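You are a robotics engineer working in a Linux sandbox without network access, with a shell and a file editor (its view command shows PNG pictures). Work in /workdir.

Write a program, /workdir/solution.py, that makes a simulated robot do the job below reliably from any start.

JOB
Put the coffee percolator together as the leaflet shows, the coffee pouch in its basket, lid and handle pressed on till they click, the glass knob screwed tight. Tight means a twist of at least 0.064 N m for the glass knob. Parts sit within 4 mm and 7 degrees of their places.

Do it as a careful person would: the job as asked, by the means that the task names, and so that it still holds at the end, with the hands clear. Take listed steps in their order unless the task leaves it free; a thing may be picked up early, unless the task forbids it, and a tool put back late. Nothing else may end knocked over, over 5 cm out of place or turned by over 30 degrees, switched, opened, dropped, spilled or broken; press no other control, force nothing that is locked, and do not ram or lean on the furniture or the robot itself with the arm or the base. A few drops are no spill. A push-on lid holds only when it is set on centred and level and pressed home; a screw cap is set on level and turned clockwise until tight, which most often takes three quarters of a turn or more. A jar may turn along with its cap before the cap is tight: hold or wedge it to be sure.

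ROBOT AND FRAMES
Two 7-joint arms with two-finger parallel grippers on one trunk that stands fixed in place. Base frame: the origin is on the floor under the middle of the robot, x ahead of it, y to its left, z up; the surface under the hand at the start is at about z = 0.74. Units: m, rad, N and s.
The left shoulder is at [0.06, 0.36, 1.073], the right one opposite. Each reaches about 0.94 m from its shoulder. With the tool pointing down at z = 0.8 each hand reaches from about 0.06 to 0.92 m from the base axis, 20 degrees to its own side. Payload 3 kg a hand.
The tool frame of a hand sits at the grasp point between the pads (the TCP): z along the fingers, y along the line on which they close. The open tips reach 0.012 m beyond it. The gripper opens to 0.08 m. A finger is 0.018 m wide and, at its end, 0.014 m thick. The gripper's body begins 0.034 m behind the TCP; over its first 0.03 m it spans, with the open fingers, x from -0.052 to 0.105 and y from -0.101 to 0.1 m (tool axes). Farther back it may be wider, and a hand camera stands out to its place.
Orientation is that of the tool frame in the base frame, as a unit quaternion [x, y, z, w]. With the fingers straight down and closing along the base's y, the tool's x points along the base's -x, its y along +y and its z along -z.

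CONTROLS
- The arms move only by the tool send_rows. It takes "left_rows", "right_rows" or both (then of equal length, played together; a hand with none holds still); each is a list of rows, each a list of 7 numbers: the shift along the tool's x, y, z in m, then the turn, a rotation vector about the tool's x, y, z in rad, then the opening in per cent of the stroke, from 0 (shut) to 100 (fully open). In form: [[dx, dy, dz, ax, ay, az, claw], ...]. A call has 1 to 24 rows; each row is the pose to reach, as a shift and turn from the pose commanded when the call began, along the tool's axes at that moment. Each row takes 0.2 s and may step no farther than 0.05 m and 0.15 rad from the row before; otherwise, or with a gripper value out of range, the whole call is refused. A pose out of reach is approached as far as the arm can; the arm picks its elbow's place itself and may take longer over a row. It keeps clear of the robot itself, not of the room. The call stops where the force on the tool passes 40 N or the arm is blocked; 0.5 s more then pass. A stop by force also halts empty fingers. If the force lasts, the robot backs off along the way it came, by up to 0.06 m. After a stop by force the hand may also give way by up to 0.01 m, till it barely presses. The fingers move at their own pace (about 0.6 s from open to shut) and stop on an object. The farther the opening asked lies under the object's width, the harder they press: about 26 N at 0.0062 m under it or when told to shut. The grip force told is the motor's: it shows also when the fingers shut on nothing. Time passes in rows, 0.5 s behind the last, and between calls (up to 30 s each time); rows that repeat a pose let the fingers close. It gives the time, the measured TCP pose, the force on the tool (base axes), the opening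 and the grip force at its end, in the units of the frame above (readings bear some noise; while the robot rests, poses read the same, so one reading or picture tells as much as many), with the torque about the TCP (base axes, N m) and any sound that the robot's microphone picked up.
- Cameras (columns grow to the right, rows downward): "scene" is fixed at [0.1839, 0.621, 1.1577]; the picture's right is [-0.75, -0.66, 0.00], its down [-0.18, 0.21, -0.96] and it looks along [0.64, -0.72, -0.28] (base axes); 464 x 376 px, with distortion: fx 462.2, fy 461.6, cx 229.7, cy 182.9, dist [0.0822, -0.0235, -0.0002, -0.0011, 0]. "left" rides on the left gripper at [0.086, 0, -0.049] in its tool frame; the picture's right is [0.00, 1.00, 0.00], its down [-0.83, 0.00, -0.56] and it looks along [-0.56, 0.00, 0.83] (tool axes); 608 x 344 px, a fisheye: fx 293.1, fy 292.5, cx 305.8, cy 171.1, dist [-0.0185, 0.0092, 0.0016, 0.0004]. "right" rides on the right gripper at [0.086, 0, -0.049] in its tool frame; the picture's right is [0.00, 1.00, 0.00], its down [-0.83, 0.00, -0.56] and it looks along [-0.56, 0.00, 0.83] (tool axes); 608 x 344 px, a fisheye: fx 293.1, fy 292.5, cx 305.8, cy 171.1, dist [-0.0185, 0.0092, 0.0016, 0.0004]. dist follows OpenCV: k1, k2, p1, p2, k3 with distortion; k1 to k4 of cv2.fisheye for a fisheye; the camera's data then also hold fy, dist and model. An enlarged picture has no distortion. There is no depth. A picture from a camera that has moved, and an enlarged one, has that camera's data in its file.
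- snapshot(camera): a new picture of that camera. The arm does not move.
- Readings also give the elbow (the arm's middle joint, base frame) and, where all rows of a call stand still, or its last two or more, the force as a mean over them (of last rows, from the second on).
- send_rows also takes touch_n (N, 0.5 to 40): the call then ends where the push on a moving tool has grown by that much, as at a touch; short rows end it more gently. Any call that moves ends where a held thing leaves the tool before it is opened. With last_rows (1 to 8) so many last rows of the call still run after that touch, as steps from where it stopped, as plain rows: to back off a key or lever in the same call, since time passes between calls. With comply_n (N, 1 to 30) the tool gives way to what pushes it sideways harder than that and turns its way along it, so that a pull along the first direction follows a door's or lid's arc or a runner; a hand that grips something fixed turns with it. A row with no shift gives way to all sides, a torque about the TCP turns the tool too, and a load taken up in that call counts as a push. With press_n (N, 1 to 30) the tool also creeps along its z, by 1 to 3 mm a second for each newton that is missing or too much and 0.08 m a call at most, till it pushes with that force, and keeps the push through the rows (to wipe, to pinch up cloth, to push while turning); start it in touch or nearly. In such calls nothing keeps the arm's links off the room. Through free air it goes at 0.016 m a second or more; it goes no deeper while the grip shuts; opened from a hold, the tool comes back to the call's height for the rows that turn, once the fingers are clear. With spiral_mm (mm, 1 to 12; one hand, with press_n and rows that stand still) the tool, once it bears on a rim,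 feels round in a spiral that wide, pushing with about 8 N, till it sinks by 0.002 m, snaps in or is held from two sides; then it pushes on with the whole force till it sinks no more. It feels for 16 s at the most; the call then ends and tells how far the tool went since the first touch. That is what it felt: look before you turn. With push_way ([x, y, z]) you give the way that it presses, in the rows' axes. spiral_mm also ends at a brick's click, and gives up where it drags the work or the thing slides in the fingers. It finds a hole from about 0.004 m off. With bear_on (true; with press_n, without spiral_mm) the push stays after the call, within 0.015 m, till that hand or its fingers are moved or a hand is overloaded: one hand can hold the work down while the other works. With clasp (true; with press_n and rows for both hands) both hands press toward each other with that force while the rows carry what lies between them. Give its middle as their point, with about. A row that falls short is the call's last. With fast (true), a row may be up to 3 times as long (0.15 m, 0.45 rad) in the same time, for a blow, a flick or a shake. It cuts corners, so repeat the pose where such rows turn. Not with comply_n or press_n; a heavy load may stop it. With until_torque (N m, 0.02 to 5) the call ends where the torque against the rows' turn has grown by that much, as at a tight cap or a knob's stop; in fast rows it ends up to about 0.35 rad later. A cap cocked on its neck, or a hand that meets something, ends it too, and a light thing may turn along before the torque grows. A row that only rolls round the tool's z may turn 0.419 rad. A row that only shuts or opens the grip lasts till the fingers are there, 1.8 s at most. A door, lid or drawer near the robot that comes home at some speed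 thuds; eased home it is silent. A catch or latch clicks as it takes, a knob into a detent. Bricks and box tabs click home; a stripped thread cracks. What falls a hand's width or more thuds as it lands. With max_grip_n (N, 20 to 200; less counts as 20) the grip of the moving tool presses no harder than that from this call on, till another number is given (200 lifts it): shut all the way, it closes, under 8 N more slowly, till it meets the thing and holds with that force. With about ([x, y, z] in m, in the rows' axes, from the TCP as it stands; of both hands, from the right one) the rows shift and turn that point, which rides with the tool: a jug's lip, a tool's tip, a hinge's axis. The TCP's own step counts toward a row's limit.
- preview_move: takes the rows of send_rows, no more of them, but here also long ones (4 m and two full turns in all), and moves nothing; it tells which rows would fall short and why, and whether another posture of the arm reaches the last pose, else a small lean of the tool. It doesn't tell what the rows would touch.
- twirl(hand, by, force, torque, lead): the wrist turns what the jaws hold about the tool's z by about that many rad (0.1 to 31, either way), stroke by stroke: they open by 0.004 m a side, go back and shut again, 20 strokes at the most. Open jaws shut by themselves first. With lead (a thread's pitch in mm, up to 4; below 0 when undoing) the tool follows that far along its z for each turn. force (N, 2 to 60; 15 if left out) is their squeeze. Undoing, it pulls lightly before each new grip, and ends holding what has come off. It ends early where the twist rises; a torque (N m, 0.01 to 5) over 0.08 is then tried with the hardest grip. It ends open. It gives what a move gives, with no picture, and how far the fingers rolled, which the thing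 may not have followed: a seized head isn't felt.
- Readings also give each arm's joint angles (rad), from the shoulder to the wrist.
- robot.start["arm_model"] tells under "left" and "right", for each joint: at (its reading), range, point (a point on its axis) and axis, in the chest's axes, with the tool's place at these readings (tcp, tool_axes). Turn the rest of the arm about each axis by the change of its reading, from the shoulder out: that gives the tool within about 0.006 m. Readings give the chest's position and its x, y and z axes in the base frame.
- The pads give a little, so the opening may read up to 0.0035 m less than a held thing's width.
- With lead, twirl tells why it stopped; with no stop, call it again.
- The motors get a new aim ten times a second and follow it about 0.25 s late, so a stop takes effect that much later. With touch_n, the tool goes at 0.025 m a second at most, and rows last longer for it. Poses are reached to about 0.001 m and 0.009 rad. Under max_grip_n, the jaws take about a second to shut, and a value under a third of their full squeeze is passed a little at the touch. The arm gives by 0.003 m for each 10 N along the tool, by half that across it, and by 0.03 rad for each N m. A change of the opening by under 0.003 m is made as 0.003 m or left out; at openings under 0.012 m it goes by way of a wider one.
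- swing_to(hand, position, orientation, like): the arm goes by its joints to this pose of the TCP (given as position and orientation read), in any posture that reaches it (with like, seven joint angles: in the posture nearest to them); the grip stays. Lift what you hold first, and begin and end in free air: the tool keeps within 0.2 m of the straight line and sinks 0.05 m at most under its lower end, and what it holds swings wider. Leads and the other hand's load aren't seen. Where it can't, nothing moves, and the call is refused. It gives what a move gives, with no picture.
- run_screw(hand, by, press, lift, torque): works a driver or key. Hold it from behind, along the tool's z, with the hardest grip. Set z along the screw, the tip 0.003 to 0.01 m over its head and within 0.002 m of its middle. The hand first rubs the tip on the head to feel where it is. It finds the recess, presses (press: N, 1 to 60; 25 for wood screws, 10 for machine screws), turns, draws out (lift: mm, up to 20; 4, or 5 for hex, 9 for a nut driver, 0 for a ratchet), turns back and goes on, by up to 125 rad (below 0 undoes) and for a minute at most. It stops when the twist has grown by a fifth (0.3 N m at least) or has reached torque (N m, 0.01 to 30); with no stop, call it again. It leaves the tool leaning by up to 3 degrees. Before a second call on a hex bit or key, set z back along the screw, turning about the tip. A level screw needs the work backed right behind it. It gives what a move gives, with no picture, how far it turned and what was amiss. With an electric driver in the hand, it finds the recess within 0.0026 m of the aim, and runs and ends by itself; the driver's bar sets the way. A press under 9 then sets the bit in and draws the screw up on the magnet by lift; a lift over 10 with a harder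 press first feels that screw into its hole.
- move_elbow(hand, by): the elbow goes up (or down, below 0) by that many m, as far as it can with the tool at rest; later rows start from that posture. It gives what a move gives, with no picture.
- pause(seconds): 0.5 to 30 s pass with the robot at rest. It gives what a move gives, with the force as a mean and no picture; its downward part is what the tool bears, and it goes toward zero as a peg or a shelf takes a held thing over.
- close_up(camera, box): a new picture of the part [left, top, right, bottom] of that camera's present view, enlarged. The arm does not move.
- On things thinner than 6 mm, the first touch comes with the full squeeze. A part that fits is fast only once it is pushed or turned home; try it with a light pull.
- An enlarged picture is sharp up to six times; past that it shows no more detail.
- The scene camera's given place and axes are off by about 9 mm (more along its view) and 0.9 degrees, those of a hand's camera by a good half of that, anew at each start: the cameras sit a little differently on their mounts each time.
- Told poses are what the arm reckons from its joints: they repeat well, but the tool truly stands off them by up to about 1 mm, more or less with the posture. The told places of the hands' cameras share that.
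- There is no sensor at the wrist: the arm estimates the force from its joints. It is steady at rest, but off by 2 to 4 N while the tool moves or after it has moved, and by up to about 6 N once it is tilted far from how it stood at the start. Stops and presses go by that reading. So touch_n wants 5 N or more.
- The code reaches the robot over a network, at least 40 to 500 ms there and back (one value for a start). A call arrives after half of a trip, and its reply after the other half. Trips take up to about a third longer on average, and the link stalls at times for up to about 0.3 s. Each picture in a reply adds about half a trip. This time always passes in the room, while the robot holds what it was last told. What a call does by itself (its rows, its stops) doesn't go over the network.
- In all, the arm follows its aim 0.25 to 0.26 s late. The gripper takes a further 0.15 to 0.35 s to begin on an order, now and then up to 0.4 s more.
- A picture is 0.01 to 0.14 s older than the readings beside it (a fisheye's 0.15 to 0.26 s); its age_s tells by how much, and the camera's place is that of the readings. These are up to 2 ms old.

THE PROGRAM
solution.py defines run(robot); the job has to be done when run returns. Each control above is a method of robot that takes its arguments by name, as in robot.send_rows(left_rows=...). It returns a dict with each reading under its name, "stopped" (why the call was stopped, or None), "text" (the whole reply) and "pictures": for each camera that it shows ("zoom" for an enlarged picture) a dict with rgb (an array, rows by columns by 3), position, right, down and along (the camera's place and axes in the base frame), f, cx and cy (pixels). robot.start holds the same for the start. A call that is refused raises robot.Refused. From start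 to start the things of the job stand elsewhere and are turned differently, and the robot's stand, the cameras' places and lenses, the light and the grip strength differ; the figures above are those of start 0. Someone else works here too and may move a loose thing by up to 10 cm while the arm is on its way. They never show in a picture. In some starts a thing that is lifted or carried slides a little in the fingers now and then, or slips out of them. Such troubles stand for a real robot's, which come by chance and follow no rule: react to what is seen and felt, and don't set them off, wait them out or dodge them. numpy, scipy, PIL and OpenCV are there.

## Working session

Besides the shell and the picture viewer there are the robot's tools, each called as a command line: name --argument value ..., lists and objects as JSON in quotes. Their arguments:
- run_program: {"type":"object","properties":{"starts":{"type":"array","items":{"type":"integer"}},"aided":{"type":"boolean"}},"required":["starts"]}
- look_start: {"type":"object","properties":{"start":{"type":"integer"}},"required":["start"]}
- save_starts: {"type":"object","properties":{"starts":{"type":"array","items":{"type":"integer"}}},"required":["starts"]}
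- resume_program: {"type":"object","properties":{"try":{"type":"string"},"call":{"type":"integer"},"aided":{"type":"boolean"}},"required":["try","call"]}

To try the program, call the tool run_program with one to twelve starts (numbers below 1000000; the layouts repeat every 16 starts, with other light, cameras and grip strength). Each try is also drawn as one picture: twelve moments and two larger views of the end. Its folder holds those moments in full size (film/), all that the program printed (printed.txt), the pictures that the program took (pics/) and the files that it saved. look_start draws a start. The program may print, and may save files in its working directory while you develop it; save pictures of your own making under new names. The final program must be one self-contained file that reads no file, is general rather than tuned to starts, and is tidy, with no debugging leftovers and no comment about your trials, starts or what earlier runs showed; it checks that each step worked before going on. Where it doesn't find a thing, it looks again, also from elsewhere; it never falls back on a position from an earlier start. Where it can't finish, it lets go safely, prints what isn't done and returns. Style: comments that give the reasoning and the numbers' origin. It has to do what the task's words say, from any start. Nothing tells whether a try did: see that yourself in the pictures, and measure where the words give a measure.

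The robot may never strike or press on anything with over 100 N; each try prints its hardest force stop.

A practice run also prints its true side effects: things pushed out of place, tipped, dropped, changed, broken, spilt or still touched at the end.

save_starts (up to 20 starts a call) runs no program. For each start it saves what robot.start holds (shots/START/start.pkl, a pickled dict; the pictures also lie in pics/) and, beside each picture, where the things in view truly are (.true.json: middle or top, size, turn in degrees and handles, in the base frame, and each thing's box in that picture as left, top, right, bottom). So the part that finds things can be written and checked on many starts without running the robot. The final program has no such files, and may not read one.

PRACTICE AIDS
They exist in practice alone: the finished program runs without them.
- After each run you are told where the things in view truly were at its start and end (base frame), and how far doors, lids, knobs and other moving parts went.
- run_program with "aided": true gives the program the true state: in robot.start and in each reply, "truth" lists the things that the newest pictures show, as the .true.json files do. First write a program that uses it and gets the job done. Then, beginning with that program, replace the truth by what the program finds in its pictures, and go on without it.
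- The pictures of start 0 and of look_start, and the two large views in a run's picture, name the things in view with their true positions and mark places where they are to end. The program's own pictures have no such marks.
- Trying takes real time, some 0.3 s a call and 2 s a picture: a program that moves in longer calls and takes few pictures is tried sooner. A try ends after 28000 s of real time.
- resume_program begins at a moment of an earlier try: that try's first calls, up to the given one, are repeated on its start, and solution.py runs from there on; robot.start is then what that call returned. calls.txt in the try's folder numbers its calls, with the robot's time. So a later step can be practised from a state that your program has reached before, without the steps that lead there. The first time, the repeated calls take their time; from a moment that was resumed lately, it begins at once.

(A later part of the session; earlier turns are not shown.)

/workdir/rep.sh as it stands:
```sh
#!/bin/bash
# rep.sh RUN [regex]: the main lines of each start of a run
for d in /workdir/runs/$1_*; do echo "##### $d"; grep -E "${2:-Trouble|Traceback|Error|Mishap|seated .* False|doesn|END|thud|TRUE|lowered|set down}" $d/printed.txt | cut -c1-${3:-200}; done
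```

```bash
cd /workdir && cut -c1-220 runs/019_start1/printed.txt | grep -v "settled in" | head -230
```

```text
[15 31s]   pot yaw -60 -47.0
[15 31s] survey front 0.528 yaw -60 pot 0.54 (0.766,-0.011) lid 0.88 (0.908,-0.390) basket 0.70 (0.610,0.192) stem 0.68 (0.592,0.027) pouch 0.69 (0.834,0.201) plate 0.81 (0.725,-0.265) knob 0.98 (0.740,-0.393) handle 0.9
[37 76s] calibrated right [-3.  -4.3  4.2 -1.3 -0.3  1.6] [ 0.7738 -0.0136  0.74  ] miss 0.28
[42 91s]   see find pot m0.70 at [ 0.7742 -0.0136  0.74  ] moved [0.4 0.1 0. ] lean 0.0 err [ 1.8 -0.1  0. ] tilt 0
[44 96s]   send r {'touch_n': 8} [ 0.7374 -0.0455  0.8685] F [-0.6, 2.1, 0.7] w 0.0187 
[45 97s]   send r {'max_grip_n': 200} [ 0.7372 -0.0453  0.8685] F [-1.1, 3.1, 0.8] w 0.0032 
[45 97s] picked pot right tilt0 roll-3 yaw-49 cost0.9 hold [ -0.6  55.3 125.8]
[48 102s]   send r {'touch_n': 8} [ 0.6535 -0.0467  0.8683] F [-0.6, 0.1, -3.4] w 0.0032 
[50 105s] set down at [ 0.6534 -0.0468  0.9175]
[74 151s] calibrated left [  3.3   3.3  -4.3 -15.1 -11.6   3.7] [ 0.6893 -0.0144  0.74  ] miss 0.25
[89 187s]   pot yaw -48 -48.0
[89 187s] survey front 0.532 yaw -48 pot 0.66 (0.690,-0.015) lid 0.87 (0.904,-0.393) basket 0.71 (0.620,0.193) stem 0.75 (0.598,0.027) pouch 0.61 (0.847,0.201) plate 0.84 (0.722,-0.270) knob 0.98 (0.736,-0.396) handle 0.
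[89 187s] === FIT stem
[94 203s]   see find stem m0.81 at [0.5985 0.0256 0.74  ] moved [ 0.5 -1.3  0. ] lean 0.0 err [ 0.5 -0.4  0. ] tilt 0
[96 208s]   send r {'touch_n': 8} [0.5984 0.0255 0.872 ] F [0.1, -0.4, 0.0] w 0.0241 
[97 209s]   send r {'max_grip_n': 200} [0.5983 0.0255 0.872 ] F [0.0, -0.4, 0.1] w 0.0076 
[97 209s] picked stem right tilt0 roll0 yaw36 cost1.0 hold [ -0.    0.3 132. ]
[100 216s]   see aim stem m0.76 at [0.6751 0.0149 0.9068] moved [ 1.8 -1.3  1.5] lean 0.1 err [ 2.  -1.1  1.8] tilt 0 TRUE-vs-grip(tool) [0.  0.3 0.3]
[101 216s]   see find_pot pot m0.78 at [ 0.6903 -0.0156  0.7405] moved [ 0.3 -1.   0.5] lean 0.0 err [ 1.  -0.1  0.5] tilt 0
[104 225s]   send r {'touch_n': 8} [ 0.6887 -0.0143  0.9391] F [-1.1, 0.1, -0.5] w 0.0076 
[105 230s]   send r {'touch_n': 8} [ 0.6885 -0.0147  0.8758] F [1.4, 1.9, 4.1] w 0.0076 
[105 230s] lowered: left 0.8 (entry 134.0 end -1.0) xy off [-0.07 -0.1 ] hold [  2.   -0.6 130.5] [-0.003 -0.002 -1.   ]
[109 235s]   see find_pot pot m0.81 at [ 0.6905 -0.0158  0.7403] moved [ 0.2 -0.2  0.3] lean 0.0 err [ 1.2 -0.4  0.3] tilt 0
[110 235s]   see is_seated stem m0.93 at [ 0.6902 -0.0158  0.7462] moved [-0.3  0.1  1.9] lean 0.1 err [ 2.1 -0.8  2.2] tilt 0
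[110 235s] seated stem True {'centre': [0.688, -0.015, 0.815], 'tilt': 0, 'foot_top_z': [0.744, 0.886]}
[110 235s] === FIT spring
[117 254s]   see find spring m0.95 at [0.7327 0.1484 0.74  ] moved [-0.9 -0.8 -0. ] lean 0.0 err [-0.3  1.4 -0.5] tilt 0
[119 259s]   send l {'touch_n': 8} [0.7332 0.148  0.7545] F [-0.5, -0.3, 0.9] w 0.0317 
[120 260s]   send l {'max_grip_n': 200} [0.7329 0.1481 0.7542] F [-0.8, -0.3, 0.5] w 0.0151 
[120 260s] picked spring left tilt0 roll0 yaw-62 cost0.2 hold [ 0.3 -0.1 14.2]
[123 266s]   see aim spring m0.93 at [ 0.6715 -0.0463  0.9127] moved [-0.8 -0.6 -0. ] lean 0.0 err [-0.5  0.7 -0.8] tilt 0 TRUE-vs-grip(tool) [-1.3  0.4 -0.8]
[124 266s]   see find_pot pot m0.87 at [ 0.6892 -0.0143  0.7402] moved [-1.2  1.5  0.2] lean 0.0 err [-0.1  1.2  0.2] tilt 0
[125 266s]   see aim stem m1.00 at [ 0.6886 -0.0137  0.7442] moved [-0.7  0.7  0. ] lean 0.0 err [0.6 1.3 0.2] tilt 0
[134 279s]   send l {'touch_n': 8} [ 0.6898 -0.013   0.8601] F [0.9, 0.0, 0.7] w 0.0151 
[134 279s] lowered: left 39.7 (entry 80.0 end 40.0) xy off [0.56 0.37] hold [-0.6 -0.5 14.2] [ 0.004  0.002 -1.   ]
[138 285s]   see find_pot pot m0.81 at [ 0.6894 -0.0141  0.7403] moved [0.1 0.2 0.3] lean 0.0 err [0.  1.3 0.3] tilt 0
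[139 285s]   see is_seated spring m0.84 at [ 0.6894 -0.0141  0.8007] moved [-0.   0.  -5.7] lean 0.0 err [ 1.4  0.9 -5.8] tilt 0
[139 285s] seated spring False {'centre': [0.688, -0.015, 0.815], 'tilt': 0, 'foot_top_z': [0.806, 0.824]}
The spring doesn't sit in its place.
[139 285s] === FIT basket
[144 296s]   see find basket m0.59 at [0.6189 0.1923 0.74  ] moved [-0.7 -0.3  0. ] lean 0.0 err [-0.1  1.3  0. ] tilt 0
[146 301s]   send l {'touch_n': 8} [0.6195 0.1918 0.7729] F [-0.6, 1.3, 1.2] w 0.0292 
[147 302s]   send l {'max_grip_n': 200} [0.6194 0.192  0.7728] F [-0.6, 1.4, 1.3] w 0.0126 
[147 302s] picked basket left tilt0 roll0 yaw-17 cost0.0 hold [ 0.5  0.3 32.8]
[150 309s]   see aim basket m0.89 at [ 0.6718 -0.0431  0.9136] moved [-0.7  0.8  0.8] lean 0.2 err [-0.1  1.9  0.6] tilt 0 TRUE-vs-grip(tool) [-1.2  0.1 -0.2]
[151 309s]   see find_pot pot m0.81 at [ 0.689  -0.0144  0.7401] moved [-0.3 -0.3  0.1] lean 0.0 err [-0.3  1.   0.1] tilt 0
[152 309s]   see aim stem m1.00 at [ 0.6885 -0.0136  0.7441] moved [-0.5  0.8  0. ] lean 0.0 err [-0.5  1.4  0.1] tilt 0
[161 323s]   send l {'touch_n': 8} [ 0.6882 -0.0149  0.8566] F [-0.1, 0.0, 3.1] w 0.0126 
[161 323s] lowered: left 0.5 (entry 62.0 end -1.0) xy off [-0.28 -0.18] hold [ 0.9 -0.7 32. ] [ 0.001 -0.    -1.   ]
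[165 329s]   see find_pot pot m0.85 at [ 0.6892 -0.0146  0.7399] moved [ 0.2 -0.1 -0.1] lean 0.0 err [-0.1  0.9 -0.1] tilt 0
[166 329s]   see is_seated basket m0.91 at [ 0.6883 -0.0139  0.8249] moved [-1.   0.7  0.9] lean 0.2 err [0.4 1.2 0.9] tilt 0
[166 329s] seated basket True {'centre': [0.688, -0.015, 0.844], 'tilt': 0, 'foot_top_z': [0.824, 0.864]}
[166 329s] === FIT pouch
[171 341s]   see find pouch m0.71 at [0.8469 0.2003 0.74  ] moved [-0.2 -0.4  0. ] lean 0.0 err [-0.1  1.3  0. ] tilt 0
[173 346s]   send l {'touch_n': 8} [0.847  0.2002 0.7582] F [-0.5, 0.1, 0.4] w 0.0752 
[174 347s]   send l {'max_grip_n': 20} [0.847  0.2002 0.7581] F [-0.5, 0.0, 0.3] w 0.0536 
[174 347s] picked pouch left* tilt18 roll0 yaw-11 cost7.7 hold [ 5.6  0.  17.2]
[178 352s]   send l {'touch_n': 8} [0.8103 0.1956 0.7582] F [0.1, 1.2, 2.4] w 0.0529 
[180 355s] set down at [0.8101 0.1959 0.8076]
[184 360s]   see find pouch m0.71 at [0.8102 0.1965 0.74  ] moved [0.1 0.9 0. ] lean 0.0 err [0.2 1.5 0. ] tilt 0
[186 365s]   send l {'touch_n': 8} [0.8101 0.196  0.7573] F [-0.8, 0.7, 0.1] w 0.0749 
[187 367s]   send l {'max_grip_n': 20} [0.8101 0.1958 0.7575] F [-0.7, 0.6, 0.0] w 0.0529 
[187 367s] picked pouch left tilt0 roll0 yaw-12 cost1.0 hold [-0.   0.6 17.5]
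[190 373s]   see aim pouch m0.66 at [ 0.673  -0.0447  0.9141] moved [ 0.1 -0.   0. ] lean 0.0 err [ 0.9 -0.6  0.1] tilt 0 TRUE-vs-grip(tool) [ 0.1 -1.   0.1]
[191 373s]   see find_pot pot m0.83 at [ 0.6893 -0.0145  0.7401] moved [0.1 0.1 0.1] lean 0.0 err [-0.   1.   0.1] tilt 0
[192 373s]   see aim stem m0.74 at [ 0.6887 -0.0138  0.7441] moved [-0.6  0.7  0. ] lean 0.0 err [-0.3  1.2  0.1] tilt 0
[201 384s]   send l {'touch_n': 8} [ 0.6888 -0.0134  0.8921] F [-1.1, 0.1, 0.0] w 0.0529 
[201 384s] lowered: left 48.5 (entry 60.0 end 48.5) xy off [ 0.84 -0.08] hold [-0.   0.7 17.5] [ 0.003  0.006 -1.   ]
[205 390s]   see find_pot pot m0.87 at [ 0.6893 -0.0145  0.74  ] moved [ 0. -0. -0.] lean 0.0 err [ 0.  1. -0.] tilt 0
[206 390s]   see is_seated pouch m0.86 at [ 0.6893 -0.0145  0.8325] moved [-0.   0.   6.5] lean 0.0 err [1.3 2.5 5.5] tilt 0
[206 390s] seated pouch False {'centre': [0.688, -0.017, 0.84], 'tilt': 0, 'foot_top_z': [0.827, 0.853]}
The pouch doesn't sit in its place.
[206 390s] === FIT plate
[213 408s]   see find plate m0.52 at [ 0.7225 -0.2691  0.74  ] moved [0.2 0.4 0. ] lean 0.0 err [ 1.5 -0.1  0. ] tilt 0
[215 412s]   send r {'touch_n': 8} [ 0.7224 -0.2692  0.7566] F [0.7, -0.8, -0.3] w 0.0324 
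[216 413s]   send r {'max_grip_n': 200} [ 0.7224 -0.2693  0.7565] F [0.8, -0.9, -0.3] w 0.0151 
[216 413s] picked plate right tilt0 roll0 yaw-22 cost0.2 hold [-0.1  0.1 16.5]
[220 422s]   see aim plate m0.73 at [0.6744 0.0147 0.9136] moved [ 1.5 -0.7  1.3] lean 0.5 err [ 1.4 -0.4  1.6] tilt 0 TRUE-vs-grip(tool) [0.4 0.  0.3]
[221 422s]   see find_pot pot m0.78 at [ 0.6903 -0.0158  0.7406] moved [ 1.  -1.4  0.6] lean 0.0 err [ 1.  -0.4  0.6] tilt 0
[222 422s]   see aim stem m0.94 at [ 0.6896 -0.0153  0.7446] moved [-0.7  0.6  0. ] lean 0.0 err [ 0.6 -0.3  0.6] tilt 0
[231 433s]   send r {'touch_n': 8} [ 0.6882 -0.0143  0.8802] F [-0.6, -0.1, 2.1] w 0.0151 
[231 433s] lowered: left 0.4 (entry 22.0 end -1.0) xy off [-0.    0.16] hold [ 1.3 -0.9 15.2] [ 0.011  0.003 -1.   ]
[235 439s]   see find_pot pot m0.83 at [ 0.6905 -0.0157  0.74  ] moved [0.1 0.1 0. ] lean 0.0 err [ 1.1 -0.2  0. ] tilt 0
[236 439s]   see is_seated plate m0.89 at [ 0.6902 -0.0158  0.8652] moved [-0.3 -0.   1.1] lean 0.2 err [1.2 0.2 1.2] tilt 0
[236 439s] seated plate True {'centre': [0.689, -0.016, 0.872], 'tilt': 0, 'foot_top_z': [0.864, 0.88]}
[236 439s] === FIT lid
[241 450s]   see find lid m0.69 at [ 0.9021 -0.3927  0.74  ] moved [-1.6  0.6  0. ] lean 0.0 err [0.1 0.3 0. ] tilt 0
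[244 456s]   send r {'touch_n': 8} [ 0.902  -0.3925  0.7772] F [-0.6, 0.4, 0.8] w 0.0482 
[245 457s]   send r {'max_grip_n': 200} [ 0.902  -0.3925  0.7772] F [0.5, 0.1, 1.6] w 0.0306 
[245 457s] picked lid right* tilt26 roll0 yaw-2 cost9.4 hold [16.  -0.1 33.6]
[248 464s]   send r {'touch_n': 8} [ 0.8248 -0.3895  0.7772] F [1.4, 0.9, 1.5] w 0.0306 
[250 466s] set down at [ 0.8245 -0.3901  0.8259]
[254 473s]   see find lid m0.82 at [ 0.8266 -0.3898  0.74  ] moved [ 1.8 -0.1  0. ] lean 0.0 err [1.6 0.2 0. ] tilt 0
[256 477s]   send r {'touch_n': 8} [ 0.8266 -0.3895  0.7748] F [1.8, 1.8, -1.0] w 0.0475 
[257 479s]   send r {'max_grip_n': 200} [ 0.8265 -0.3895  0.7745] F [0.5, 0.0, -1.3] w 0.0313 
[257 479s] picked lid right tilt0 roll0 yaw-2 cost0.7 hold [-0.2 -0.5 34.5]
[261 487s]   see aim lid m0.77 at [0.6744 0.0142 0.9146] moved [ 1.1 -1.1  1.5] lean 0.5 err [0.5 0.1 0.6] tilt 0 TRUE-vs-grip(tool) [ 1.5  0.  -0.9]
[262 487s]   see find_pot pot m0.73 at [ 0.6903 -0.0158  0.7406] moved [-0.2 -0.1  0.6] lean 0.0 err [ 1.  -0.3  0.6] tilt 0
[271 499s]   send r {'touch_n': 8} [ 0.6893 -0.0145  0.9059] F [-1.5, -0.3, 4.7] w 0.031 
[271 499s] lowered: left 1.4 (entry 7.0 end -2.0) xy off [0.5  0.23] hold [ 1.4 -0.9 33. ] [ 0.011  0.003 -1.   ]
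[272 504s]   send r {'touch_n': 24} [ 0.6888 -0.0145  0.9036] F [-3.2, -1.1, 0.2] w 0.031 heard: snap stopped in row 19 (right hand): the force on the tool change
[276 509s]   see find_pot lid m0.75 at [ 0.6905 -0.0153  0.8716] moved [0.2 0.5 0.6] lean 0.0 err [ 1.5 -0.3  0.6] tilt 0
[277 509s]   see is_seated lid m0.79 at [ 0.6905 -0.0152  0.8716] moved [-0.  0. -0.] lean 0.2 err [ 1.6 -0.3  0.6] tilt 0
[277 509s] seated lid True {'centre': [0.689, -0.015, 0.887], 'tilt': 0, 'foot_top_z': [0.871, 0.903]}
[277 509s] === FIT knob
[282 519s]   see find knob m0.98 at [ 0.7366 -0.3958  0.74  ] moved [0.4 0.2 0. ] lean 0.0 err [ 0.6 -0.8  0.5] tilt 0
[284 524s]   send r {'touch_n': 8} [ 0.7365 -0.396   0.7612] F [0.5, -0.2, 0.9] w 0.0482 
[285 526s]   send r {'max_grip_n': 200} [ 0.7363 -0.3962  0.7613] F [0.4, 1.1, -0.9] w 0.031 
[285 526s] picked knob right tilt0 roll0 yaw-3 cost0.0 hold [-0.3  0.4 21.3]
[289 534s]   see aim knob m0.59 at [0.6749 0.0154 0.9295] moved [ 1.4 -0.3  0. ] lean 0.0 err [ 0.9  0.5 -0. ] tilt 0 TRUE-vs-grip(tool) [ 1.  -0.1  0. ]
[290 534s]   see find_pot lid m0.82 at [ 0.6906 -0.0153  0.8716] moved [ 0.  -0.1  0.6] lean 0.0 err [ 1.6 -0.3  0.6] tilt 0
[293 540s]   send r {'touch_n': 8} [ 0.6896 -0.0145  0.9226] F [-2.5, 1.9, 6.3] w 0.031 
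[293 540s] lowered: left 3.7 (entry 6.0 end 0.0) xy off [-0.13  0.55] hold [ 0.7 -0.7 21.3] [ 0.002  0.002 -1.   ]
[294 544s]   send r {'press_n': 10} [ 0.6905 -0.0144  0.922 ] F [-1.1, -2.9, 8.1] w 0.031 
[300 554s]   see find_pot lid m0.78 at [ 0.6911 -0.0147  0.8711] moved [0.5 0.6 0.1] lean 0.0 err [1.1 0.3 0.1] tilt 0
[300 554s]   pot yaw -50 -49.0
[301 554s]   see fit_knob knob m0.92 at [ 0.6911 -0.0147  0.9009] moved [ 0.  -0.   1.8] lean 0.0 err [1.1 0.3 0.4] tilt 0
[303 558s]   send r {'touch_n': 8} [ 0.691  -0.0145  0.9221] F [0.3, 0.5, -1.2] w 0.0479 
[304 560s]   send r {'max_grip_n': 200} [ 0.6909 -0.0148  0.9221] F [0.3, -0.4, -1.1] w 0.031 
[305 564s]   send r {'press_n': 10} [ 0.6914 -0.0138  0.9209] F [-2.6, -0.1, 9.7] w 0.0306 
[312 576s]   see find_pot lid m0.79 at [ 0.6927 -0.0135  0.8711] moved [1.6 1.1 0.1] lean 0.0 err [1.7 0.5 0.1] tilt 0
[312 576s]   pot yaw -50 -50.0
[313 576s]   see fit_knob knob m0.93 at [ 0.6927 -0.0135  0.8997] moved [-0.  -0.   0.6] lean 0.0 err [1.7 0.5 0.2] tilt 0
[315 580s]   send r {'touch_n': 8} [ 0.6926 -0.0134  0.9206] F [-1.5, -0.4, -0.2] w 0.0475 
[316 582s]   send r {'max_grip_n': 200} [ 0.6928 -0.014   0.9208] F [-1.0, -0.5, 0.0] w 0.031 
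[317 587s]   send r {'press_n': 10} [ 0.6926 -0.0117  0.9195] F [-1.8, 1.0, 8.7] w 0.031 
[324 598s]   see find_pot lid m0.78 at [ 0.6945 -0.0115  0.8709] moved [ 1.8  2.1 -0.1] lean 0.0 err [ 0.5  0.5 -0.1] tilt 0
[324 598s]   pot yaw -50 -50.0
[325 598s]   see fit_knob knob m0.93 at [ 0.6945 -0.0115  0.8985] moved [ 0.  -0.  -0.4] lean 0.0 err [ 0.5  0.5 -0. ] tilt 0
[327 602s]   send r {'touch_n': 8} [ 0.6939 -0.0118  0.9193] F [0.7, 0.8, -0.5] w 0.0479 
[328 604s]   send r {'max_grip_n': 200} [ 0.694  -0.0118  0.9193] F [-1.5, 2.2, 0.4] w 0.031 
[329 609s]   send r {'press_n': 10} [ 0.6951 -0.0105  0.9181] F [0.3, 0.7, 8.1] w 0.031 
[336 621s]   see find_pot lid m0.83 at [ 0.6969 -0.0102  0.871 ] moved [2.4 1.3 0. ] lean 0.0 err [ 0.9 -0.2  0. ] tilt 0
[336 621s]   pot yaw -52 -53.0
[337 621s]   see fit_knob knob m0.94 at [ 0.6969 -0.0102  0.8972] moved [ 0.  -0.  -1.8] lean 0.0 err [ 0.9 -0.2 -0.3] tilt 0
[339 625s]   send r {'touch_n': 8} [ 0.6964 -0.01    0.9174] F [1.2, 0.7, -0.5] w 0.0479 
[340 627s]   send r {'max_grip_n': 200} [ 0.6963 -0.0104  0.9176] F [1.3, 0.4, -0.9] w 0.031 
[341 632s]   send r {'press_n': 10} [ 0.6985 -0.0087  0.9172] F [-3.1, 0.6, 10.9] w 0.031 
[347 642s]   see find_pot lid m0.77 at [ 0.7004 -0.0085  0.8711] moved [3.5 1.7 0.1] lean 0.0 err [1.4 0.5 0.1] tilt 0
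[347 642s]   pot yaw -126 -125.0
[348 642s]   see fit_knob knob m0.94 at [ 0.7004 -0.0085  0.8967] moved [ 0.  -0.  -2.3] lean 0.0 err [1.4 0.5 0.2] tilt 0
[351 647s]   see find_pot lid m0.84 at [ 0.7003 -0.0087  0.8715] moved [-0.1 -0.2  0.5] lean 0.0 err [1.3 0.3 0.5] tilt 0
[352 647s]   see is_seated knob m0.93 at [ 0.7003 -0.0087  0.8968] moved [-0.  -0.  -0.7] lean 0.0 err [1.3 0.3 0.3] tilt 0
[352 647s] seated knob True {'centre': [0.699, -0.009, 0.913], 'tilt': 0, 'foot_top_z': [0.897, 0.93]}
[352 647s] === FIT handle
[356 656s]   see find handle m0.78 at [ 0.627  -0.1779  0.7519] moved [ 0.   0.2 -0.6] lean 0.7 err [ 1.   1.3 -0.5] tilt 89
[356 656s]   see find handle m0.38 at [ 0.6102 -0.267   0.7508] moved [-0.8  0.8 -1.7] lean 2.4 err [ 0.9  1.7 -0.5] tilt 89
[358 661s]   send r {'touch_n': 8} [ 0.616  -0.2418  0.7542] F [1.5, 1.1, 1.8] w 0.041 
[359 662s]   send r {'max_grip_n': 200} [ 0.616  -0.2418  0.7542] F [1.5, 0.9, 1.8] w 0.0245 
[359 662s] picked handle right tilt0 roll0 yaw80 cost0.4 hold [-64.8   0.6   2.1]
[364 676s]   see fit_handle pin m0.86 at [ 0.6491 -0.0846  0.775 ] moved [-0.6 -6.3  2. ] lean 0.0 
[374 689s]   send r {'touch_n': 8} [ 0.6487 -0.0856  0.8657] F [-1.0, -1.5, -1.0] w 0.0245 stopped in row 6 (right hand): the force on the tool changed
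[374 689s] lowered: left 25.9 (entry 29.0 end 17.0) xy off [ 0.11 -0.15] hold [-64.8   0.6   2.1] [ 1.    -0.002 -0.005]
[375 706s]   send r {'press_n': 12, 'spiral_mm': 4, 'push_way': [np.float64(-0.9999831246360954), np.float64(0.0021789366490273373), np.float64(0.005385413457733073)]} [ 0.6449 -0.0884  0.8638] F [0.9, -1.4, 6.5] w 0.024
[376 707s]   send r {'touch_n': 8} [ 0.6447 -0.0882  0.8637] F [-2.1, -2.7, -0.1] w 0.0248 stopped in row 2 (right hand): the force on the tool changed
[377 712s]   send r {'touch_n': 24} [ 0.6434 -0.0889  0.852 ] F [-5.3, -6.7, 20.7] w 0.0252 
[382 718s]   see fit_handle pin m0.67 at [ 0.6419 -0.074   0.7743] moved [-7.8  4.3  1.3] lean 0.0 
[386 726s]   send r {'touch_n': 8} [ 0.6415 -0.076   0.8603] F [-1.3, -1.7, -0.6] w 0.0248 stopped in row 8 (right hand): the force on the tool changed
[386 726s] lowered: left 21.1 (entry 29.0 end 17.0) xy off [ 0.35 -0.45] hold [-64.8   0.6   2.1] [ 1.    -0.002 -0.005]
[387 727s]   send r {'touch_n': 8} [ 0.6416 -0.076   0.8603] F [-1.0, -1.9, -0.2] w 0.0248 stopped in row 2 (right hand): the force on the tool changed
[388 732s]   send r {'touch_n': 24} [ 0.6408 -0.0761  0.8404] F [-1.5, 0.4, -1.3] w 0.0248 
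[392 738s]   see fit_handle pin m0.49 at [ 0.6408 -0.0694  0.7705] moved [-8.9  8.9 -2.5] lean 0.0 
[402 751s]   send r {'touch_n': 8} [ 0.6403 -0.0704  0.8587] F [-0.7, -0.5, -1.4] w 0.0248 stopped in row 8 (right hand): the force on the tool changed
[402 751s] lowered: left 23.4 (entry 29.0 end 17.0) xy off [0.34 0.58] hold [-64.8   0.6   2.1] [ 1.    -0.002 -0.005]
[403 756s]   send r {'press_n': 12, 'spiral_mm': 4, 'push_way': [np.float64(-0.9999831246360954), np.float64(0.0021789366490273373), np.float64(0.005385413457733073)]} [ 0.6425 -0.0721  0.8491] F [-1.5, 0.0, 1.0] w 0.024
[404 758s]   send r {'touch_n': 8} [ 0.6424 -0.0723  0.8491] F [-0.7, -2.8, 0.5] w 0.0248 stopped in row 2 (right hand): the force on the tool changed
[405 761s]   send r {'touch_n': 24} [ 0.643 -0.072  0.848] F [0.2, -2.3, -1.1] w 0.0248 stopped in row 13 (right hand): the force on the tool change
Trouble: the handle doesn't click home.
[413 779s]   send r {'touch_n': 8} [ 0.6107 -0.2589  0.7549] F [0.5, 1.5, 5.7] w 0.0248 
[415 782s] set down at [ 0.61   -0.259   0.8026]
[432 818s]   pot yaw -136 -136.0
[432 818s] survey front 0.531 yaw -136 pot 0.41 (0.702,-0.017) handle 0.90 (0.613,-0.245)
[432 818s] === FIT handle
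[436 828s]   see find handle m0.76 at [ 0.6276 -0.2019  0.7511] moved [ 0.6  0.1 -1.4] lean 1.8 err [ 1.4  0.9 -0.5] tilt 88
[436 828s]   see find handle m0.36 at [ 0.5997 -0.288   0.7515] moved [ 0.6  0.6 -1. ] lean 1.3 err [ 1.9  1.2 -0.5] tilt 88
[438 833s]   send r {'touch_n': 8} [ 0.6077 -0.2638  0.7536] F [0.6, 1.3, -1.4] w 0.0418 
[439 834s]   send r {'max_grip_n': 200} [ 0.6078 -0.2636  0.7538] F [1.0, 1.3, -1.0] w 0.0248 
[439 834s] picked handle right tilt0 roll0 yaw72 cost0.3 hold [-64.8   0.5   1.2]
[444 848s]   see fit_handle pin m0.86 at [ 0.6392 -0.0827  0.7743] moved [-1.  -5.8  1.3] lean 0.0 
[454 861s]   send r {'touch_n': 8} [ 0.6394 -0.0849  0.8654] F [1.2, -0.8, -3.0] w 0.0248 stopped in row 6 (right hand): the force on the tool changed
[454 861s] lowered: left 26.2 (entry 29.0 end 17.0) xy off [ 0.77 -0.74] hold [-64.8   0.5   1.2] [ 1.    -0.001  0.002]
[455 877s]   send r {'press_n': 12, 'spiral_mm': 4, 'push_way': [np.float64(-0.9999974591748455), np.float64(0.0009030461965278022), np.float64(-0.002065466392843733)]} [ 0.643  -0.0857  0.8337] F [-1.8, -1.2, 0.3] w 0.0
[456 878s]   send r {'touch_n': 8} [ 0.6431 -0.0854  0.8335] F [-1.5, 0.4, 1.2] w 0.0248 stopped in row 3 (right hand): the force on the tool changed
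[457 882s]   send r {'touch_n': 24} [ 0.6437 -0.0863  0.8274] F [-2.5, 0.2, 1.4] w 0.0248 stopped in row 17 (right hand): the force on the tool change
[461 888s]   see fit_handle pin m0.67 at [ 0.6303 -0.0763  0.7744] moved [-9.8  0.6  1.4] lean 0.0 
[466 896s]   send r {'touch_n': 8} [ 0.63   -0.0774  0.8578] F [-0.4, -2.8, 1.7] w 0.0248 
[466 896s] lowered: left 18.5 (entry 29.0 end 17.0) xy off [ 0.6  -0.19] hold [-64.8   0.5   1.2] [ 1.    -0.001  0.002]
[467 897s]   send r {'touch_n': 8} [ 0.6299 -0.0773  0.8578] F [-0.7, -1.5, -0.9] w 0.0248 stopped in row 2 (right hand): the force on the tool changed
[468 902s]   send r {'touch_n': 24} [ 0.6297 -0.0778  0.8379] F [-1.1, -1.4, -1.4] w 0.0248 
[472 908s]   see fit_handle pin m0.45 at [ 0.6399 -0.0645  0.772 ] moved [-0.2 12.4 -1. ] lean 0.0 
[476 916s]   send r {'touch_n': 8} [ 0.6389 -0.0659  0.8571] F [-0.7, -2.7, -0.2] w 0.0248 stopped in row 8 (right hand): the force on the tool changed
[476 916s] lowered: left 20.2 (entry 29.0 end 17.0) xy off [-0.29 -0.4 ] hold [-64.8   0.5   1.2] [ 1.    -0.001  0.002]
[477 917s]   send r {'touch_n': 8} [ 0.639  -0.0658  0.8571] F [-2.2, -1.1, 0.2] w 0.0248 stopped in row 2 (right hand): the force on the tool changed
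[478 920s]   send r {'touch_n': 24} [ 0.6395 -0.0655  0.8566] F [-2.9, -2.4, 1.7] w 0.0248 stopped in row 11 (right hand): the force on the tool change
Trouble: the handle doesn't click home.
[485 936s]   send r {'touch_n': 8} [ 0.6088 -0.2879  0.7528] F [0.4, -0.2, -1.9] w 0.0248 
[487 939s] set down at [ 0.608  -0.2883  0.8023]
[504 976s]   pot yaw -144 -145.0
[504 976s] survey front 0.531 yaw -144 pot 0.42 (0.700,-0.022) handle 0.90 (0.615,-0.278)
[504 976s] === FIT handle
[508 985s]   see find handle m0.80 at [ 0.6321 -0.2359  0.7511] moved [ 0.7 -0.3 -1.4] lean 1.8 err [ 1.8  1.1 -0.5] tilt 88
[508 985s]   see find handle m0.38 at [ 0.5982 -0.3199  0.7515] moved [ 0.6  0.2 -1. ] lean 1.3 err [ 2.3  1.3 -0.5] tilt 88
[510 990s]   send r {'touch_n': 8} [ 0.6077 -0.2954  0.7542] F [0.8, 1.2, -0.2] w 0.0418 
[511 992s]   send r {'max_grip_n': 200} [ 0.608  -0.2958  0.7544] F [0.1, 0.9, -0.9] w 0.0248 
[511 992s] picked handle right tilt0 roll0 yaw68 cost0.3 hold [-64.6   0.3   1.9]
[516 1005s]   see fit_handle pin m0.68 at [ 0.6295 -0.0776  0.7744] moved [-1.3 -5.4  1.4] lean 0.0 
[526 1018s]   send r {'touch_n': 8} [ 0.6289 -0.0794  0.8653] F [-1.5, -1.4, -0.1] w 0.0248 stopped in row 6 (right hand): the force on the tool changed
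[526 1018s] lowered: left 26.3 (entry 29.0 end 17.0) xy off [ 0.47 -0.15] hold [-64.6   0.3   1.9] [ 1.     0.004 -0.001]
[527 1036s]   send r {'press_n': 12, 'spiral_mm': 4, 'push_way': [np.float64(-0.9999917040146098), np.float64(-0.004035321437785569), np.float64(0.0005550521156411326)]} [ 0.6321 -0.0771  0.8338] F [-0.2, -0.6, 0.9] w 0.
[528 1037s]   send r {'touch_n': 8} [ 0.6321 -0.0769  0.8338] F [0.4, -0.4, 0.6] w 0.0248 stopped in row 2 (right hand): the force on the tool changed
[529 1041s]   send r {'touch_n': 24} [ 0.6329 -0.0767  0.8272] F [-2.1, 0.2, 0.1] w 0.0248 stopped in row 17 (right hand): the force on the tool change
[533 1046s]   see fit_handle pin m0.41 at [ 0.6288 -0.0649  0.7707] moved [-2.   7.3 -2.3] lean 0.0 
[538 1055s]   send r {'touch_n': 8} [ 0.628  -0.0667  0.8575] F [-0.1, -1.1, -0.5] w 0.0248 stopped in row 8 (right hand): the force on the tool changed
[538 1055s] lowered: left 22.2 (entry 29.0 end 17.0) xy off [ 0.24 -0.01] hold [-64.6   0.3   1.9] [ 1.     0.004 -0.001]
[539 1056s]   send r {'touch_n': 8} [ 0.628  -0.0667  0.8574] F [-3.6, -0.8, -2.2] w 0.0248 stopped in row 3 (right hand): the force on the tool changed
[540 1059s]   send r {'touch_n': 24} [ 0.6285 -0.0665  0.8571] F [-0.8, -2.2, 3.4] w 0.0248 stopped in row 12 (right hand): the force on the tool change
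[544 1065s]   see fit_handle pin m0.41 at [ 0.629  -0.0659  0.7719] moved [-1.9  6.3 -1.1] lean 0.0 
[552 1076s]   send r {'touch_n': 8} [ 0.628  -0.0679  0.8572] F [-0.2, 0.4, 0.6] w 0.0248 stopped in row 8 (right hand): the force on the tool changed
[552 1076s] lowered: left 20.7 (entry 29.0 end 17.0) xy off [ 0.12 -0.18] hold [-64.6   0.3   1.9] [ 1.     0.004 -0.001]
[553 1078s]   send r {'touch_n': 8} [ 0.628  -0.068   0.8572] F [-0.4, 0.6, 0.6] w 0.0248 stopped in row 2 (right hand): the force on the tool changed
[554 1081s]   send r {'touch_n': 24} [ 0.6279 -0.0669  0.8569] F [-0.5, -0.8, 4.4] w 0.0248 stopped in row 12 (right hand): the force on the tool change
Trouble: the handle doesn't click home.
[561 1097s]   send r {'touch_n': 8} [ 0.6086 -0.3176  0.7537] F [-1.2, 1.9, -0.6] w 0.0248 
[563 1100s] set down at [ 0.6081 -0.3174  0.8028]
[580 1136s]   pot yaw -162 -162.0
[580 1136s] survey front 0.532 yaw -162 pot 0.37 (0.704,-0.034) handle 0.57 (0.616,-0.305)
[580 1136s] === FIT handle
[584 1146s]   see find handle m0.40 at [ 0.5941 -0.3481  0.7517] moved [-1.4 -2.  -0.8] lean 1.1 err [ 1.7  1.5 -0.5] tilt 88
[584 1146s]   see find handle m0.84 at [ 0.6345 -0.2671  0.751 ] moved [-1.5 -2.5 -1.5] lean 1.9 err [ 1.6  1.1 -0.5] tilt 88
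[588 1152s]   see find handle m0.79 at [ 0.6344 -0.267   0.7511] moved [-0.1  0.1 -1.4] lean 1.8 err [ 1.5  1.1 -0.5] tilt 88
```

```bash
cd /workdir && ./rep.sh 019 "TRUE|Trouble|lowered" 230 | sed -e 's/lean.*err/err/' -e 's/at \[[^]]*\]//' | cut -c1-170
```

```text
##### /workdir/runs/019_start0
[99 244s]   see aim stem m0.81  moved [-0.6  0.4  1.4] err [0.6 1.8 1.4] tilt 0 TRUE-vs-grip(tool) [-1.9 -0.1 -0. ]
[105 261s] lowered: left 1.2 (entry 134.0 end -1.0) xy off [ 0.59 -0.37] hold [  0.3  -0.3 130.8] [-0.004  0.002 -1.   ]
[120 290s]   see aim spring m0.91  moved [-1.5 -2.3 -0. ] err [-0.8 -0.8 -0.9] tilt 0 TRUE-vs-grip(tool) [-1.7  0.1 -0.9]
[131 307s] lowered: left 40.0 (entry 80.0 end 40.0) xy off [ 0.37 -0.6 ] hold [-3.  -0.3 14.3] [ 0.001  0.002 -1.   ]
[160 369s]   see aim basket m0.87  moved [-1.1 -0.4  0.6] err [-0.2  0.9  0.3] tilt 0 TRUE-vs-grip(tool) [-1.6 -0.1 -0.3]
[171 387s] lowered: left 0.4 (entry 62.0 end -1.0) xy off [0.11 0.1 ] hold [-0.7 -0.5 31.3] [ 0.     0.001 -1.   ]
[200 446s]   see aim pouch m0.70  moved [ 0.1 -1.6 -0. ] err [ 0.5 -0.7 -0.2] tilt 0 TRUE-vs-grip(tool) [-1.   0.1 -0.2]
[205 454s] lowered: left 49.1 (entry 60.0 end 48.5) xy off [ 0.24 -0.04] hold [-1.6  0.9 17.5] [-0.002  0.    -1.   ]
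Trouble: the fingers shut on 0 mm, which isn't the plate.
Trouble: can't find the pot.
Trouble: can't find the pot.
Trouble: can't find the pot.
##### /workdir/runs/019_start1
[100 216s]   see aim stem m0.76  moved [ 1.8 -1.3  1.5] err [ 2.  -1.1  1.8] tilt 0 TRUE-vs-grip(tool) [0.  0.3 0.3]
[105 230s] lowered: left 0.8 (entry 134.0 end -1.0) xy off [-0.07 -0.1 ] hold [  2.   -0.6 130.5] [-0.003 -0.002 -1.   ]
[123 266s]   see aim spring m0.93  moved [-0.8 -0.6 -0. ] err [-0.5  0.7 -0.8] tilt 0 TRUE-vs-grip(tool) [-1.3  0.4 -0.8]
[134 279s] lowered: left 39.7 (entry 80.0 end 40.0) xy off [0.56 0.37] hold [-0.6 -0.5 14.2] [ 0.004  0.002 -1.   ]
[150 309s]   see aim basket m0.89  moved [-0.7  0.8  0.8] err [-0.1  1.9  0.6] tilt 0 TRUE-vs-grip(tool) [-1.2  0.1 -0.2]
[161 323s] lowered: left 0.5 (entry 62.0 end -1.0) xy off [-0.28 -0.18] hold [ 0.9 -0.7 32. ] [ 0.001 -0.    -1.   ]
[190 373s]   see aim pouch m0.66  moved [ 0.1 -0.   0. ] err [ 0.9 -0.6  0.1] tilt 0 TRUE-vs-grip(tool) [ 0.1 -1.   0.1]
[201 384s] lowered: left 48.5 (entry 60.0 end 48.5) xy off [ 0.84 -0.08] hold [-0.   0.7 17.5] [ 0.003  0.006 -1.   ]
[220 422s]   see aim plate m0.73  moved [ 1.5 -0.7  1.3] err [ 1.4 -0.4  1.6] tilt 0 TRUE-vs-grip(tool) [0.4 0.  0.3]
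[231 433s] lowered: left 0.4 (entry 22.0 end -1.0) xy off [-0.    0.16] hold [ 1.3 -0.9 15.2] [ 0.011  0.003 -1.   ]
[261 487s]   see aim lid m0.77  moved [ 1.1 -1.1  1.5] err [0.5 0.1 0.6] tilt 0 TRUE-vs-grip(tool) [ 1.5  0.  -0.9]
[271 499s] lowered: left 1.4 (entry 7.0 end -2.0) xy off [0.5  0.23] hold [ 1.4 -0.9 33. ] [ 0.011  0.003 -1.   ]
[289 534s]   see aim knob m0.59  moved [ 1.4 -0.3  0. ] err [ 0.9  0.5 -0. ] tilt 0 TRUE-vs-grip(tool) [ 1.  -0.1  0. ]
[293 540s] lowered: left 3.7 (entry 6.0 end 0.0) xy off [-0.13  0.55] hold [ 0.7 -0.7 21.3] [ 0.002  0.002 -1.   ]
[374 689s] lowered: left 25.9 (entry 29.0 end 17.0) xy off [ 0.11 -0.15] hold [-64.8   0.6   2.1] [ 1.    -0.002 -0.005]
[386 726s] lowered: left 21.1 (entry 29.0 end 17.0) xy off [ 0.35 -0.45] hold [-64.8   0.6   2.1] [ 1.    -0.002 -0.005]
[402 751s] lowered: left 23.4 (entry 29.0 end 17.0) xy off [0.34 0.58] hold [-64.8   0.6   2.1] [ 1.    -0.002 -0.005]
Trouble: the handle doesn't click home.
[454 861s] lowered: left 26.2 (entry 29.0 end 17.0) xy off [ 0.77 -0.74] hold [-64.8   0.5   1.2] [ 1.    -0.001  0.002]
[466 896s] lowered: left 18.5 (entry 29.0 end 17.0) xy off [ 0.6  -0.19] hold [-64.8   0.5   1.2] [ 1.    -0.001  0.002]
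[476 916s] lowered: left 20.2 (entry 29.0 end 17.0) xy off [-0.29 -0.4 ] hold [-64.8   0.5   1.2] [ 1.    -0.001  0.002]
Trouble: the handle doesn't click home.
[526 1018s] lowered: left 26.3 (entry 29.0 end 17.0) xy off [ 0.47 -0.15] hold [-64.6   0.3   1.9] [ 1.     0.004 -0.001]
[538 1055s] lowered: left 22.2 (entry 29.0 end 17.0) xy off [ 0.24 -0.01] hold [-64.6   0.3   1.9] [ 1.     0.004 -0.001]
[552 1076s] lowered: left 20.7 (entry 29.0 end 17.0) xy off [ 0.12 -0.18] hold [-64.6   0.3   1.9] [ 1.     0.004 -0.001]
Trouble: the handle doesn't click home.
[606 1185s] lowered: left 26.4 (entry 29.0 end 17.0) xy off [0.03 0.49] hold [-65.2   1.3   1.4] [ 1.    -0.005  0.001]
##### /workdir/runs/019_start3
[104 255s]   see aim stem m0.82  moved [ 1.6 -1.9  2.1] err [ 1.6 -1.2  1.8] tilt 0 TRUE-vs-grip(tool) [ 0.4  0.6 -0.3]
[109 271s] lowered: left 1.8 (entry 134.0 end -1.0) xy off [ 0.33 -0.46] hold [  2.4  -0.3 129.8] [ 0.    -0.001 -1.   ]
[141 339s]   see aim spring m0.92  moved [-0.5 -0.3 -0. ] err [ 0.7  0.1 -0.5] tilt 0 TRUE-vs-grip(tool) [-0.9 -0.9 -0.5]
[149 352s] lowered: left 40.4 (entry 80.0 end 40.0) xy off [0.04 0.27] hold [-0.4  0.3 13.7] [ 0.001  0.004 -1.   ]
[167 388s]   see aim basket m0.86  moved [0.8 1.3 0.4] err [0.7 0.7 0.7] tilt 0 TRUE-vs-grip(tool) [ 0.6 -0.2  0.3]
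[175 403s] lowered: left 0.5 (entry 62.0 end -1.0) xy off [ 0.65 -0.18] hold [ 1.7 -0.1 31.3] [ 0.003 -0.    -1.   ]
[192 440s]   see aim pouch m0.68  moved [0.6 0.9 0. ] err [0.6 0.2 0.4] tilt 0 TRUE-vs-grip(tool) [ 0.5 -0.4  0.4]
[203 455s] lowered: left 48.4 (entry 60.0 end 48.5) xy off [-0.11 -1.1 ] hold [ 0.6  0.3 17. ] [-0.006  0.001 -1.   ]
[222 498s]   see aim plate m0.85  moved [ 1.3 -0.2  0.5] err [ 0.7 -0.4  0.7] tilt 0 TRUE-vs-grip(tool) [ 0.2 -0.6  0.2]
[233 513s] lowered: left -0.2 (entry 22.0 end -1.0) xy off [ 0.54 -0.26] hold [ 1.  -0.4 16.9] [ 0.004 -0.004 -1.   ]
[249 547s]   see aim lid m0.77  moved [ 1.2 -1.3  0.5] err [ 0.5 -0.4  0.8] tilt 0 TRUE-vs-grip(tool) [ 1.2 -0.2  0.3]
[256 559s] lowered: left 1.1 (entry 7.0 end -2.0) xy off [ 0.25 -0.12] hold [ 1.6 -0.1 33.4] [ 0.007 -0.003 -1.   ]
[286 623s]   see aim knob m0.92  moved [ 0.4 -0.9  0. ] err [ 0.1 -0.  -0.3] tilt 0 TRUE-vs-grip(tool) [ 0.9  0.1 -0.3]
[296 638s] lowered: left 4.3 (entry 6.0 end 0.0) xy off [-0.75  0.  ] hold [ 0.9 -0.4 19.9] [ 0.006 -0.002 -1.   ]
[389 837s] lowered: left 25.1 (entry 29.0 end 17.0) xy off [-0.25  0.  ] hold [-65.4  -0.3   1.4] [ 1.    -0.001 -0.   ]
##### /workdir/runs/019_start4
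Trouble: there is no room to set the pot down.
[143 326s]   see aim stem m0.84  moved [-0.5  1.5  2.1] err [0.7 2.1 2.2] tilt 1 TRUE-vs-grip(tool) [-0.9 -0.4  0.1]
[148 341s] lowered: left 1.9 (entry 134.0 end -1.0) xy off [1.22 0.19] hold [  1.2  -1.  130.2] [ 0.     0.002 -1.   ]
[163 368s]   see aim spring m0.95  moved [-1.2  0.4 -0. ] err [ 0.3  0.7 -0.8] tilt 1 TRUE-vs-grip(tool) [-1.  -1.2 -0.8]
[174 383s] lowered: left 40.3 (entry 80.0 end 40.0) xy off [ 0.37 -0.57] hold [-0.3 -1.  13.6] [-0.003 -0.003 -1.   ]
Trouble: the basket is not in the fingers.
[216 477s]   see aim basket m0.86  moved [-0.8  0.6  0.4] err [0.1 0.3 0.9] tilt 0 TRUE-vs-grip(tool) [-0.1 -0.8  0.5]
[227 493s] lowered: left 0.1 (entry 62.0 end -1.0) xy off [ 0.35 -0.13] hold [ 0.3 -0.8 31.1] [-0.004  0.006 -1.   ]
[257 555s]   see aim pouch m0.59  moved [1.6 1.  0. ] err [ 1.5  1.2 -0.5] tilt 0 TRUE-vs-grip(tool) [ 0.2  0.1 -0.5]
[268 568s] lowered: left 47.8 (entry 60.0 end 48.5) xy off [-0.18  0.29] hold [ 0.5 -2.  17.2] [ 0.003  0.    -1.   ]
[287 602s]   see aim plate m0.83  moved [ 0.8 -0.5  1. ] err [0.7 0.4 0.9] tilt 0 TRUE-vs-grip(tool) [ 0.9  0.5 -0.1]
[298 616s] lowered: left 0.5 (entry 22.0 end -1.0) xy off [ 0.38 -0.22] hold [ 0.8 -0.6 16.4] [ 0.007 -0.002 -1.   ]
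[315 650s]   see aim lid m0.73  moved [ 0.9 -0.   0.7] err [ 0.5 -0.3  0.3] tilt 0 TRUE-vs-grip(tool) [ 0.1 -0.5 -0.4]
[325 664s] lowered: left 1.3 (entry 7.0 end -2.0) xy off [0.14 0.18] hold [ 0.8 -0.6 33.8] [ 0.008  0.    -1.   ]
[343 705s]   see aim knob m0.89  moved [ 0.8 -0.1  0. ] err [ 1.3 -0.   0.4] tilt 0 TRUE-vs-grip(tool) [-0.3  0.4  0.4]
[347 712s] lowered: left 4.2 (entry 6.0 end 0.0) xy off [ 0.81 -0.28] hold [ 1.  -0.8 21.3] [-0.001 -0.006 -1.   ]
[427 873s] lowered: left 25.9 (entry 29.0 end 17.0) xy off [-0.3  -0.01] hold [-64.8  -0.    1.3] [ 1.    -0.001  0.002]
##### /workdir/runs/019_start5
[100 211s]   see aim stem m0.79  moved [2.1 2.1 2.5] err [2.3 2.5 2. ] tilt 0 TRUE-vs-grip(tool) [-0.7 -0.2 -0.5]
[107 227s] lowered: left 2.8 (entry 134.0 end -1.0) xy off [0.97 0.06] hold [  2.3  -0.2 129.2] [-0.002  0.002 -1.   ]
[136 276s]   see aim spring m0.94  moved [ 0.1 -0.9  0. ] err [ 0.8 -0.2 -0.6] tilt 0 TRUE-vs-grip(tool) [-0.9 -0.2 -0.6]
[147 288s] lowered: left 39.7 (entry 80.0 end 40.0) xy off [0.46 0.29] hold [-0.7  0.8 13.8] [-0.002 -0.001 -1.   ]
[164 317s]   see aim basket m0.85  moved [1.4 1.5 0.4] err [1.7 1.5 0.7] tilt 0 TRUE-vs-grip(tool) [-0.3 -0.2  0.3]
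[175 331s] lowered: left 0.3 (entry 62.0 end -1.0) xy off [0.47 1.2 ] hold [ 1.7  0.6 31.5] [-0.008  0.004 -1.   ]
[191 359s]   see aim pouch m0.63  moved [0.6 0.1 0. ] err [-0.6  0.6  0.3] tilt 0 TRUE-vs-grip(tool) [0.2 1.3 0.3]
[202 370s] lowered: left 48.2 (entry 60.0 end 48.5) xy off [0.13 0.29] hold [ 0.6 -0.2 17.3] [-0.001 -0.004 -1.   ]
[220 404s]   see aim plate m0.88  moved [ 1.  -0.1  0.9] err [ 0.4 -0.5  0.2] tilt 0 TRUE-vs-grip(tool) [ 0.  -0.7 -0.7]
[226 411s] lowered: left 0.3 (entry 22.0 end -1.0) xy off [ 0.49 -0.24] hold [ 1.3  0.1 15.4] [ 0.008  0.    -1.   ]
[243 441s]   see aim lid m0.77  moved [ 0.4 -0.9  0.5] err [ 0.7 -0.3  0.5] tilt 0 TRUE-vs-grip(tool) [0.4 0.6 0. ]
[253 452s] lowered: left 1.3 (entry 7.0 end -2.0) xy off [0.26 0.19] hold [ 1.5  0.2 33.8] [ 0.008  0.004 -1.   ]
[271 486s]   see aim knob m0.86  moved [-0.1 -0.5  0. ] err [ 0.3 -0.8 -0.4] tilt 0 TRUE-vs-grip(tool) [-0.5  0.1 -0.4]
[275 492s] lowered: left 3.9 (entry 6.0 end 0.0) xy off [0.45 0.15] hold [ 1.1  0.3 21. ] [-0.    -0.002 -1.   ]
[376 676s] lowered: left 25.1 (entry 29.0 end 17.0) xy off [-0.09 -0.25] hold [-65.1  -0.1   2.2] [ 1.    -0.004 -0.003]
[394 717s] lowered: left 16.6 (entry 29.0 end 17.0) xy off [-0.69  0.12] hold [-65.1  -0.1   2.2] [ 1.    -0.004 -0.003]
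Trouble: the pin is not where it was seen.
[449 828s] lowered: left 16.7 (entry 29.0 end 17.0) xy off [-0.28 -0.21] hold [-64.8   0.1   1.9] [ 1.     0.002 -0.002]
##### /workdir/runs/019_start6
Trouble: the stem is not in the fingers.
Trouble: the stem is not where it was seen.
Trouble: no hand gets at the stem.
Trouble: no hand gets at the stem.
```

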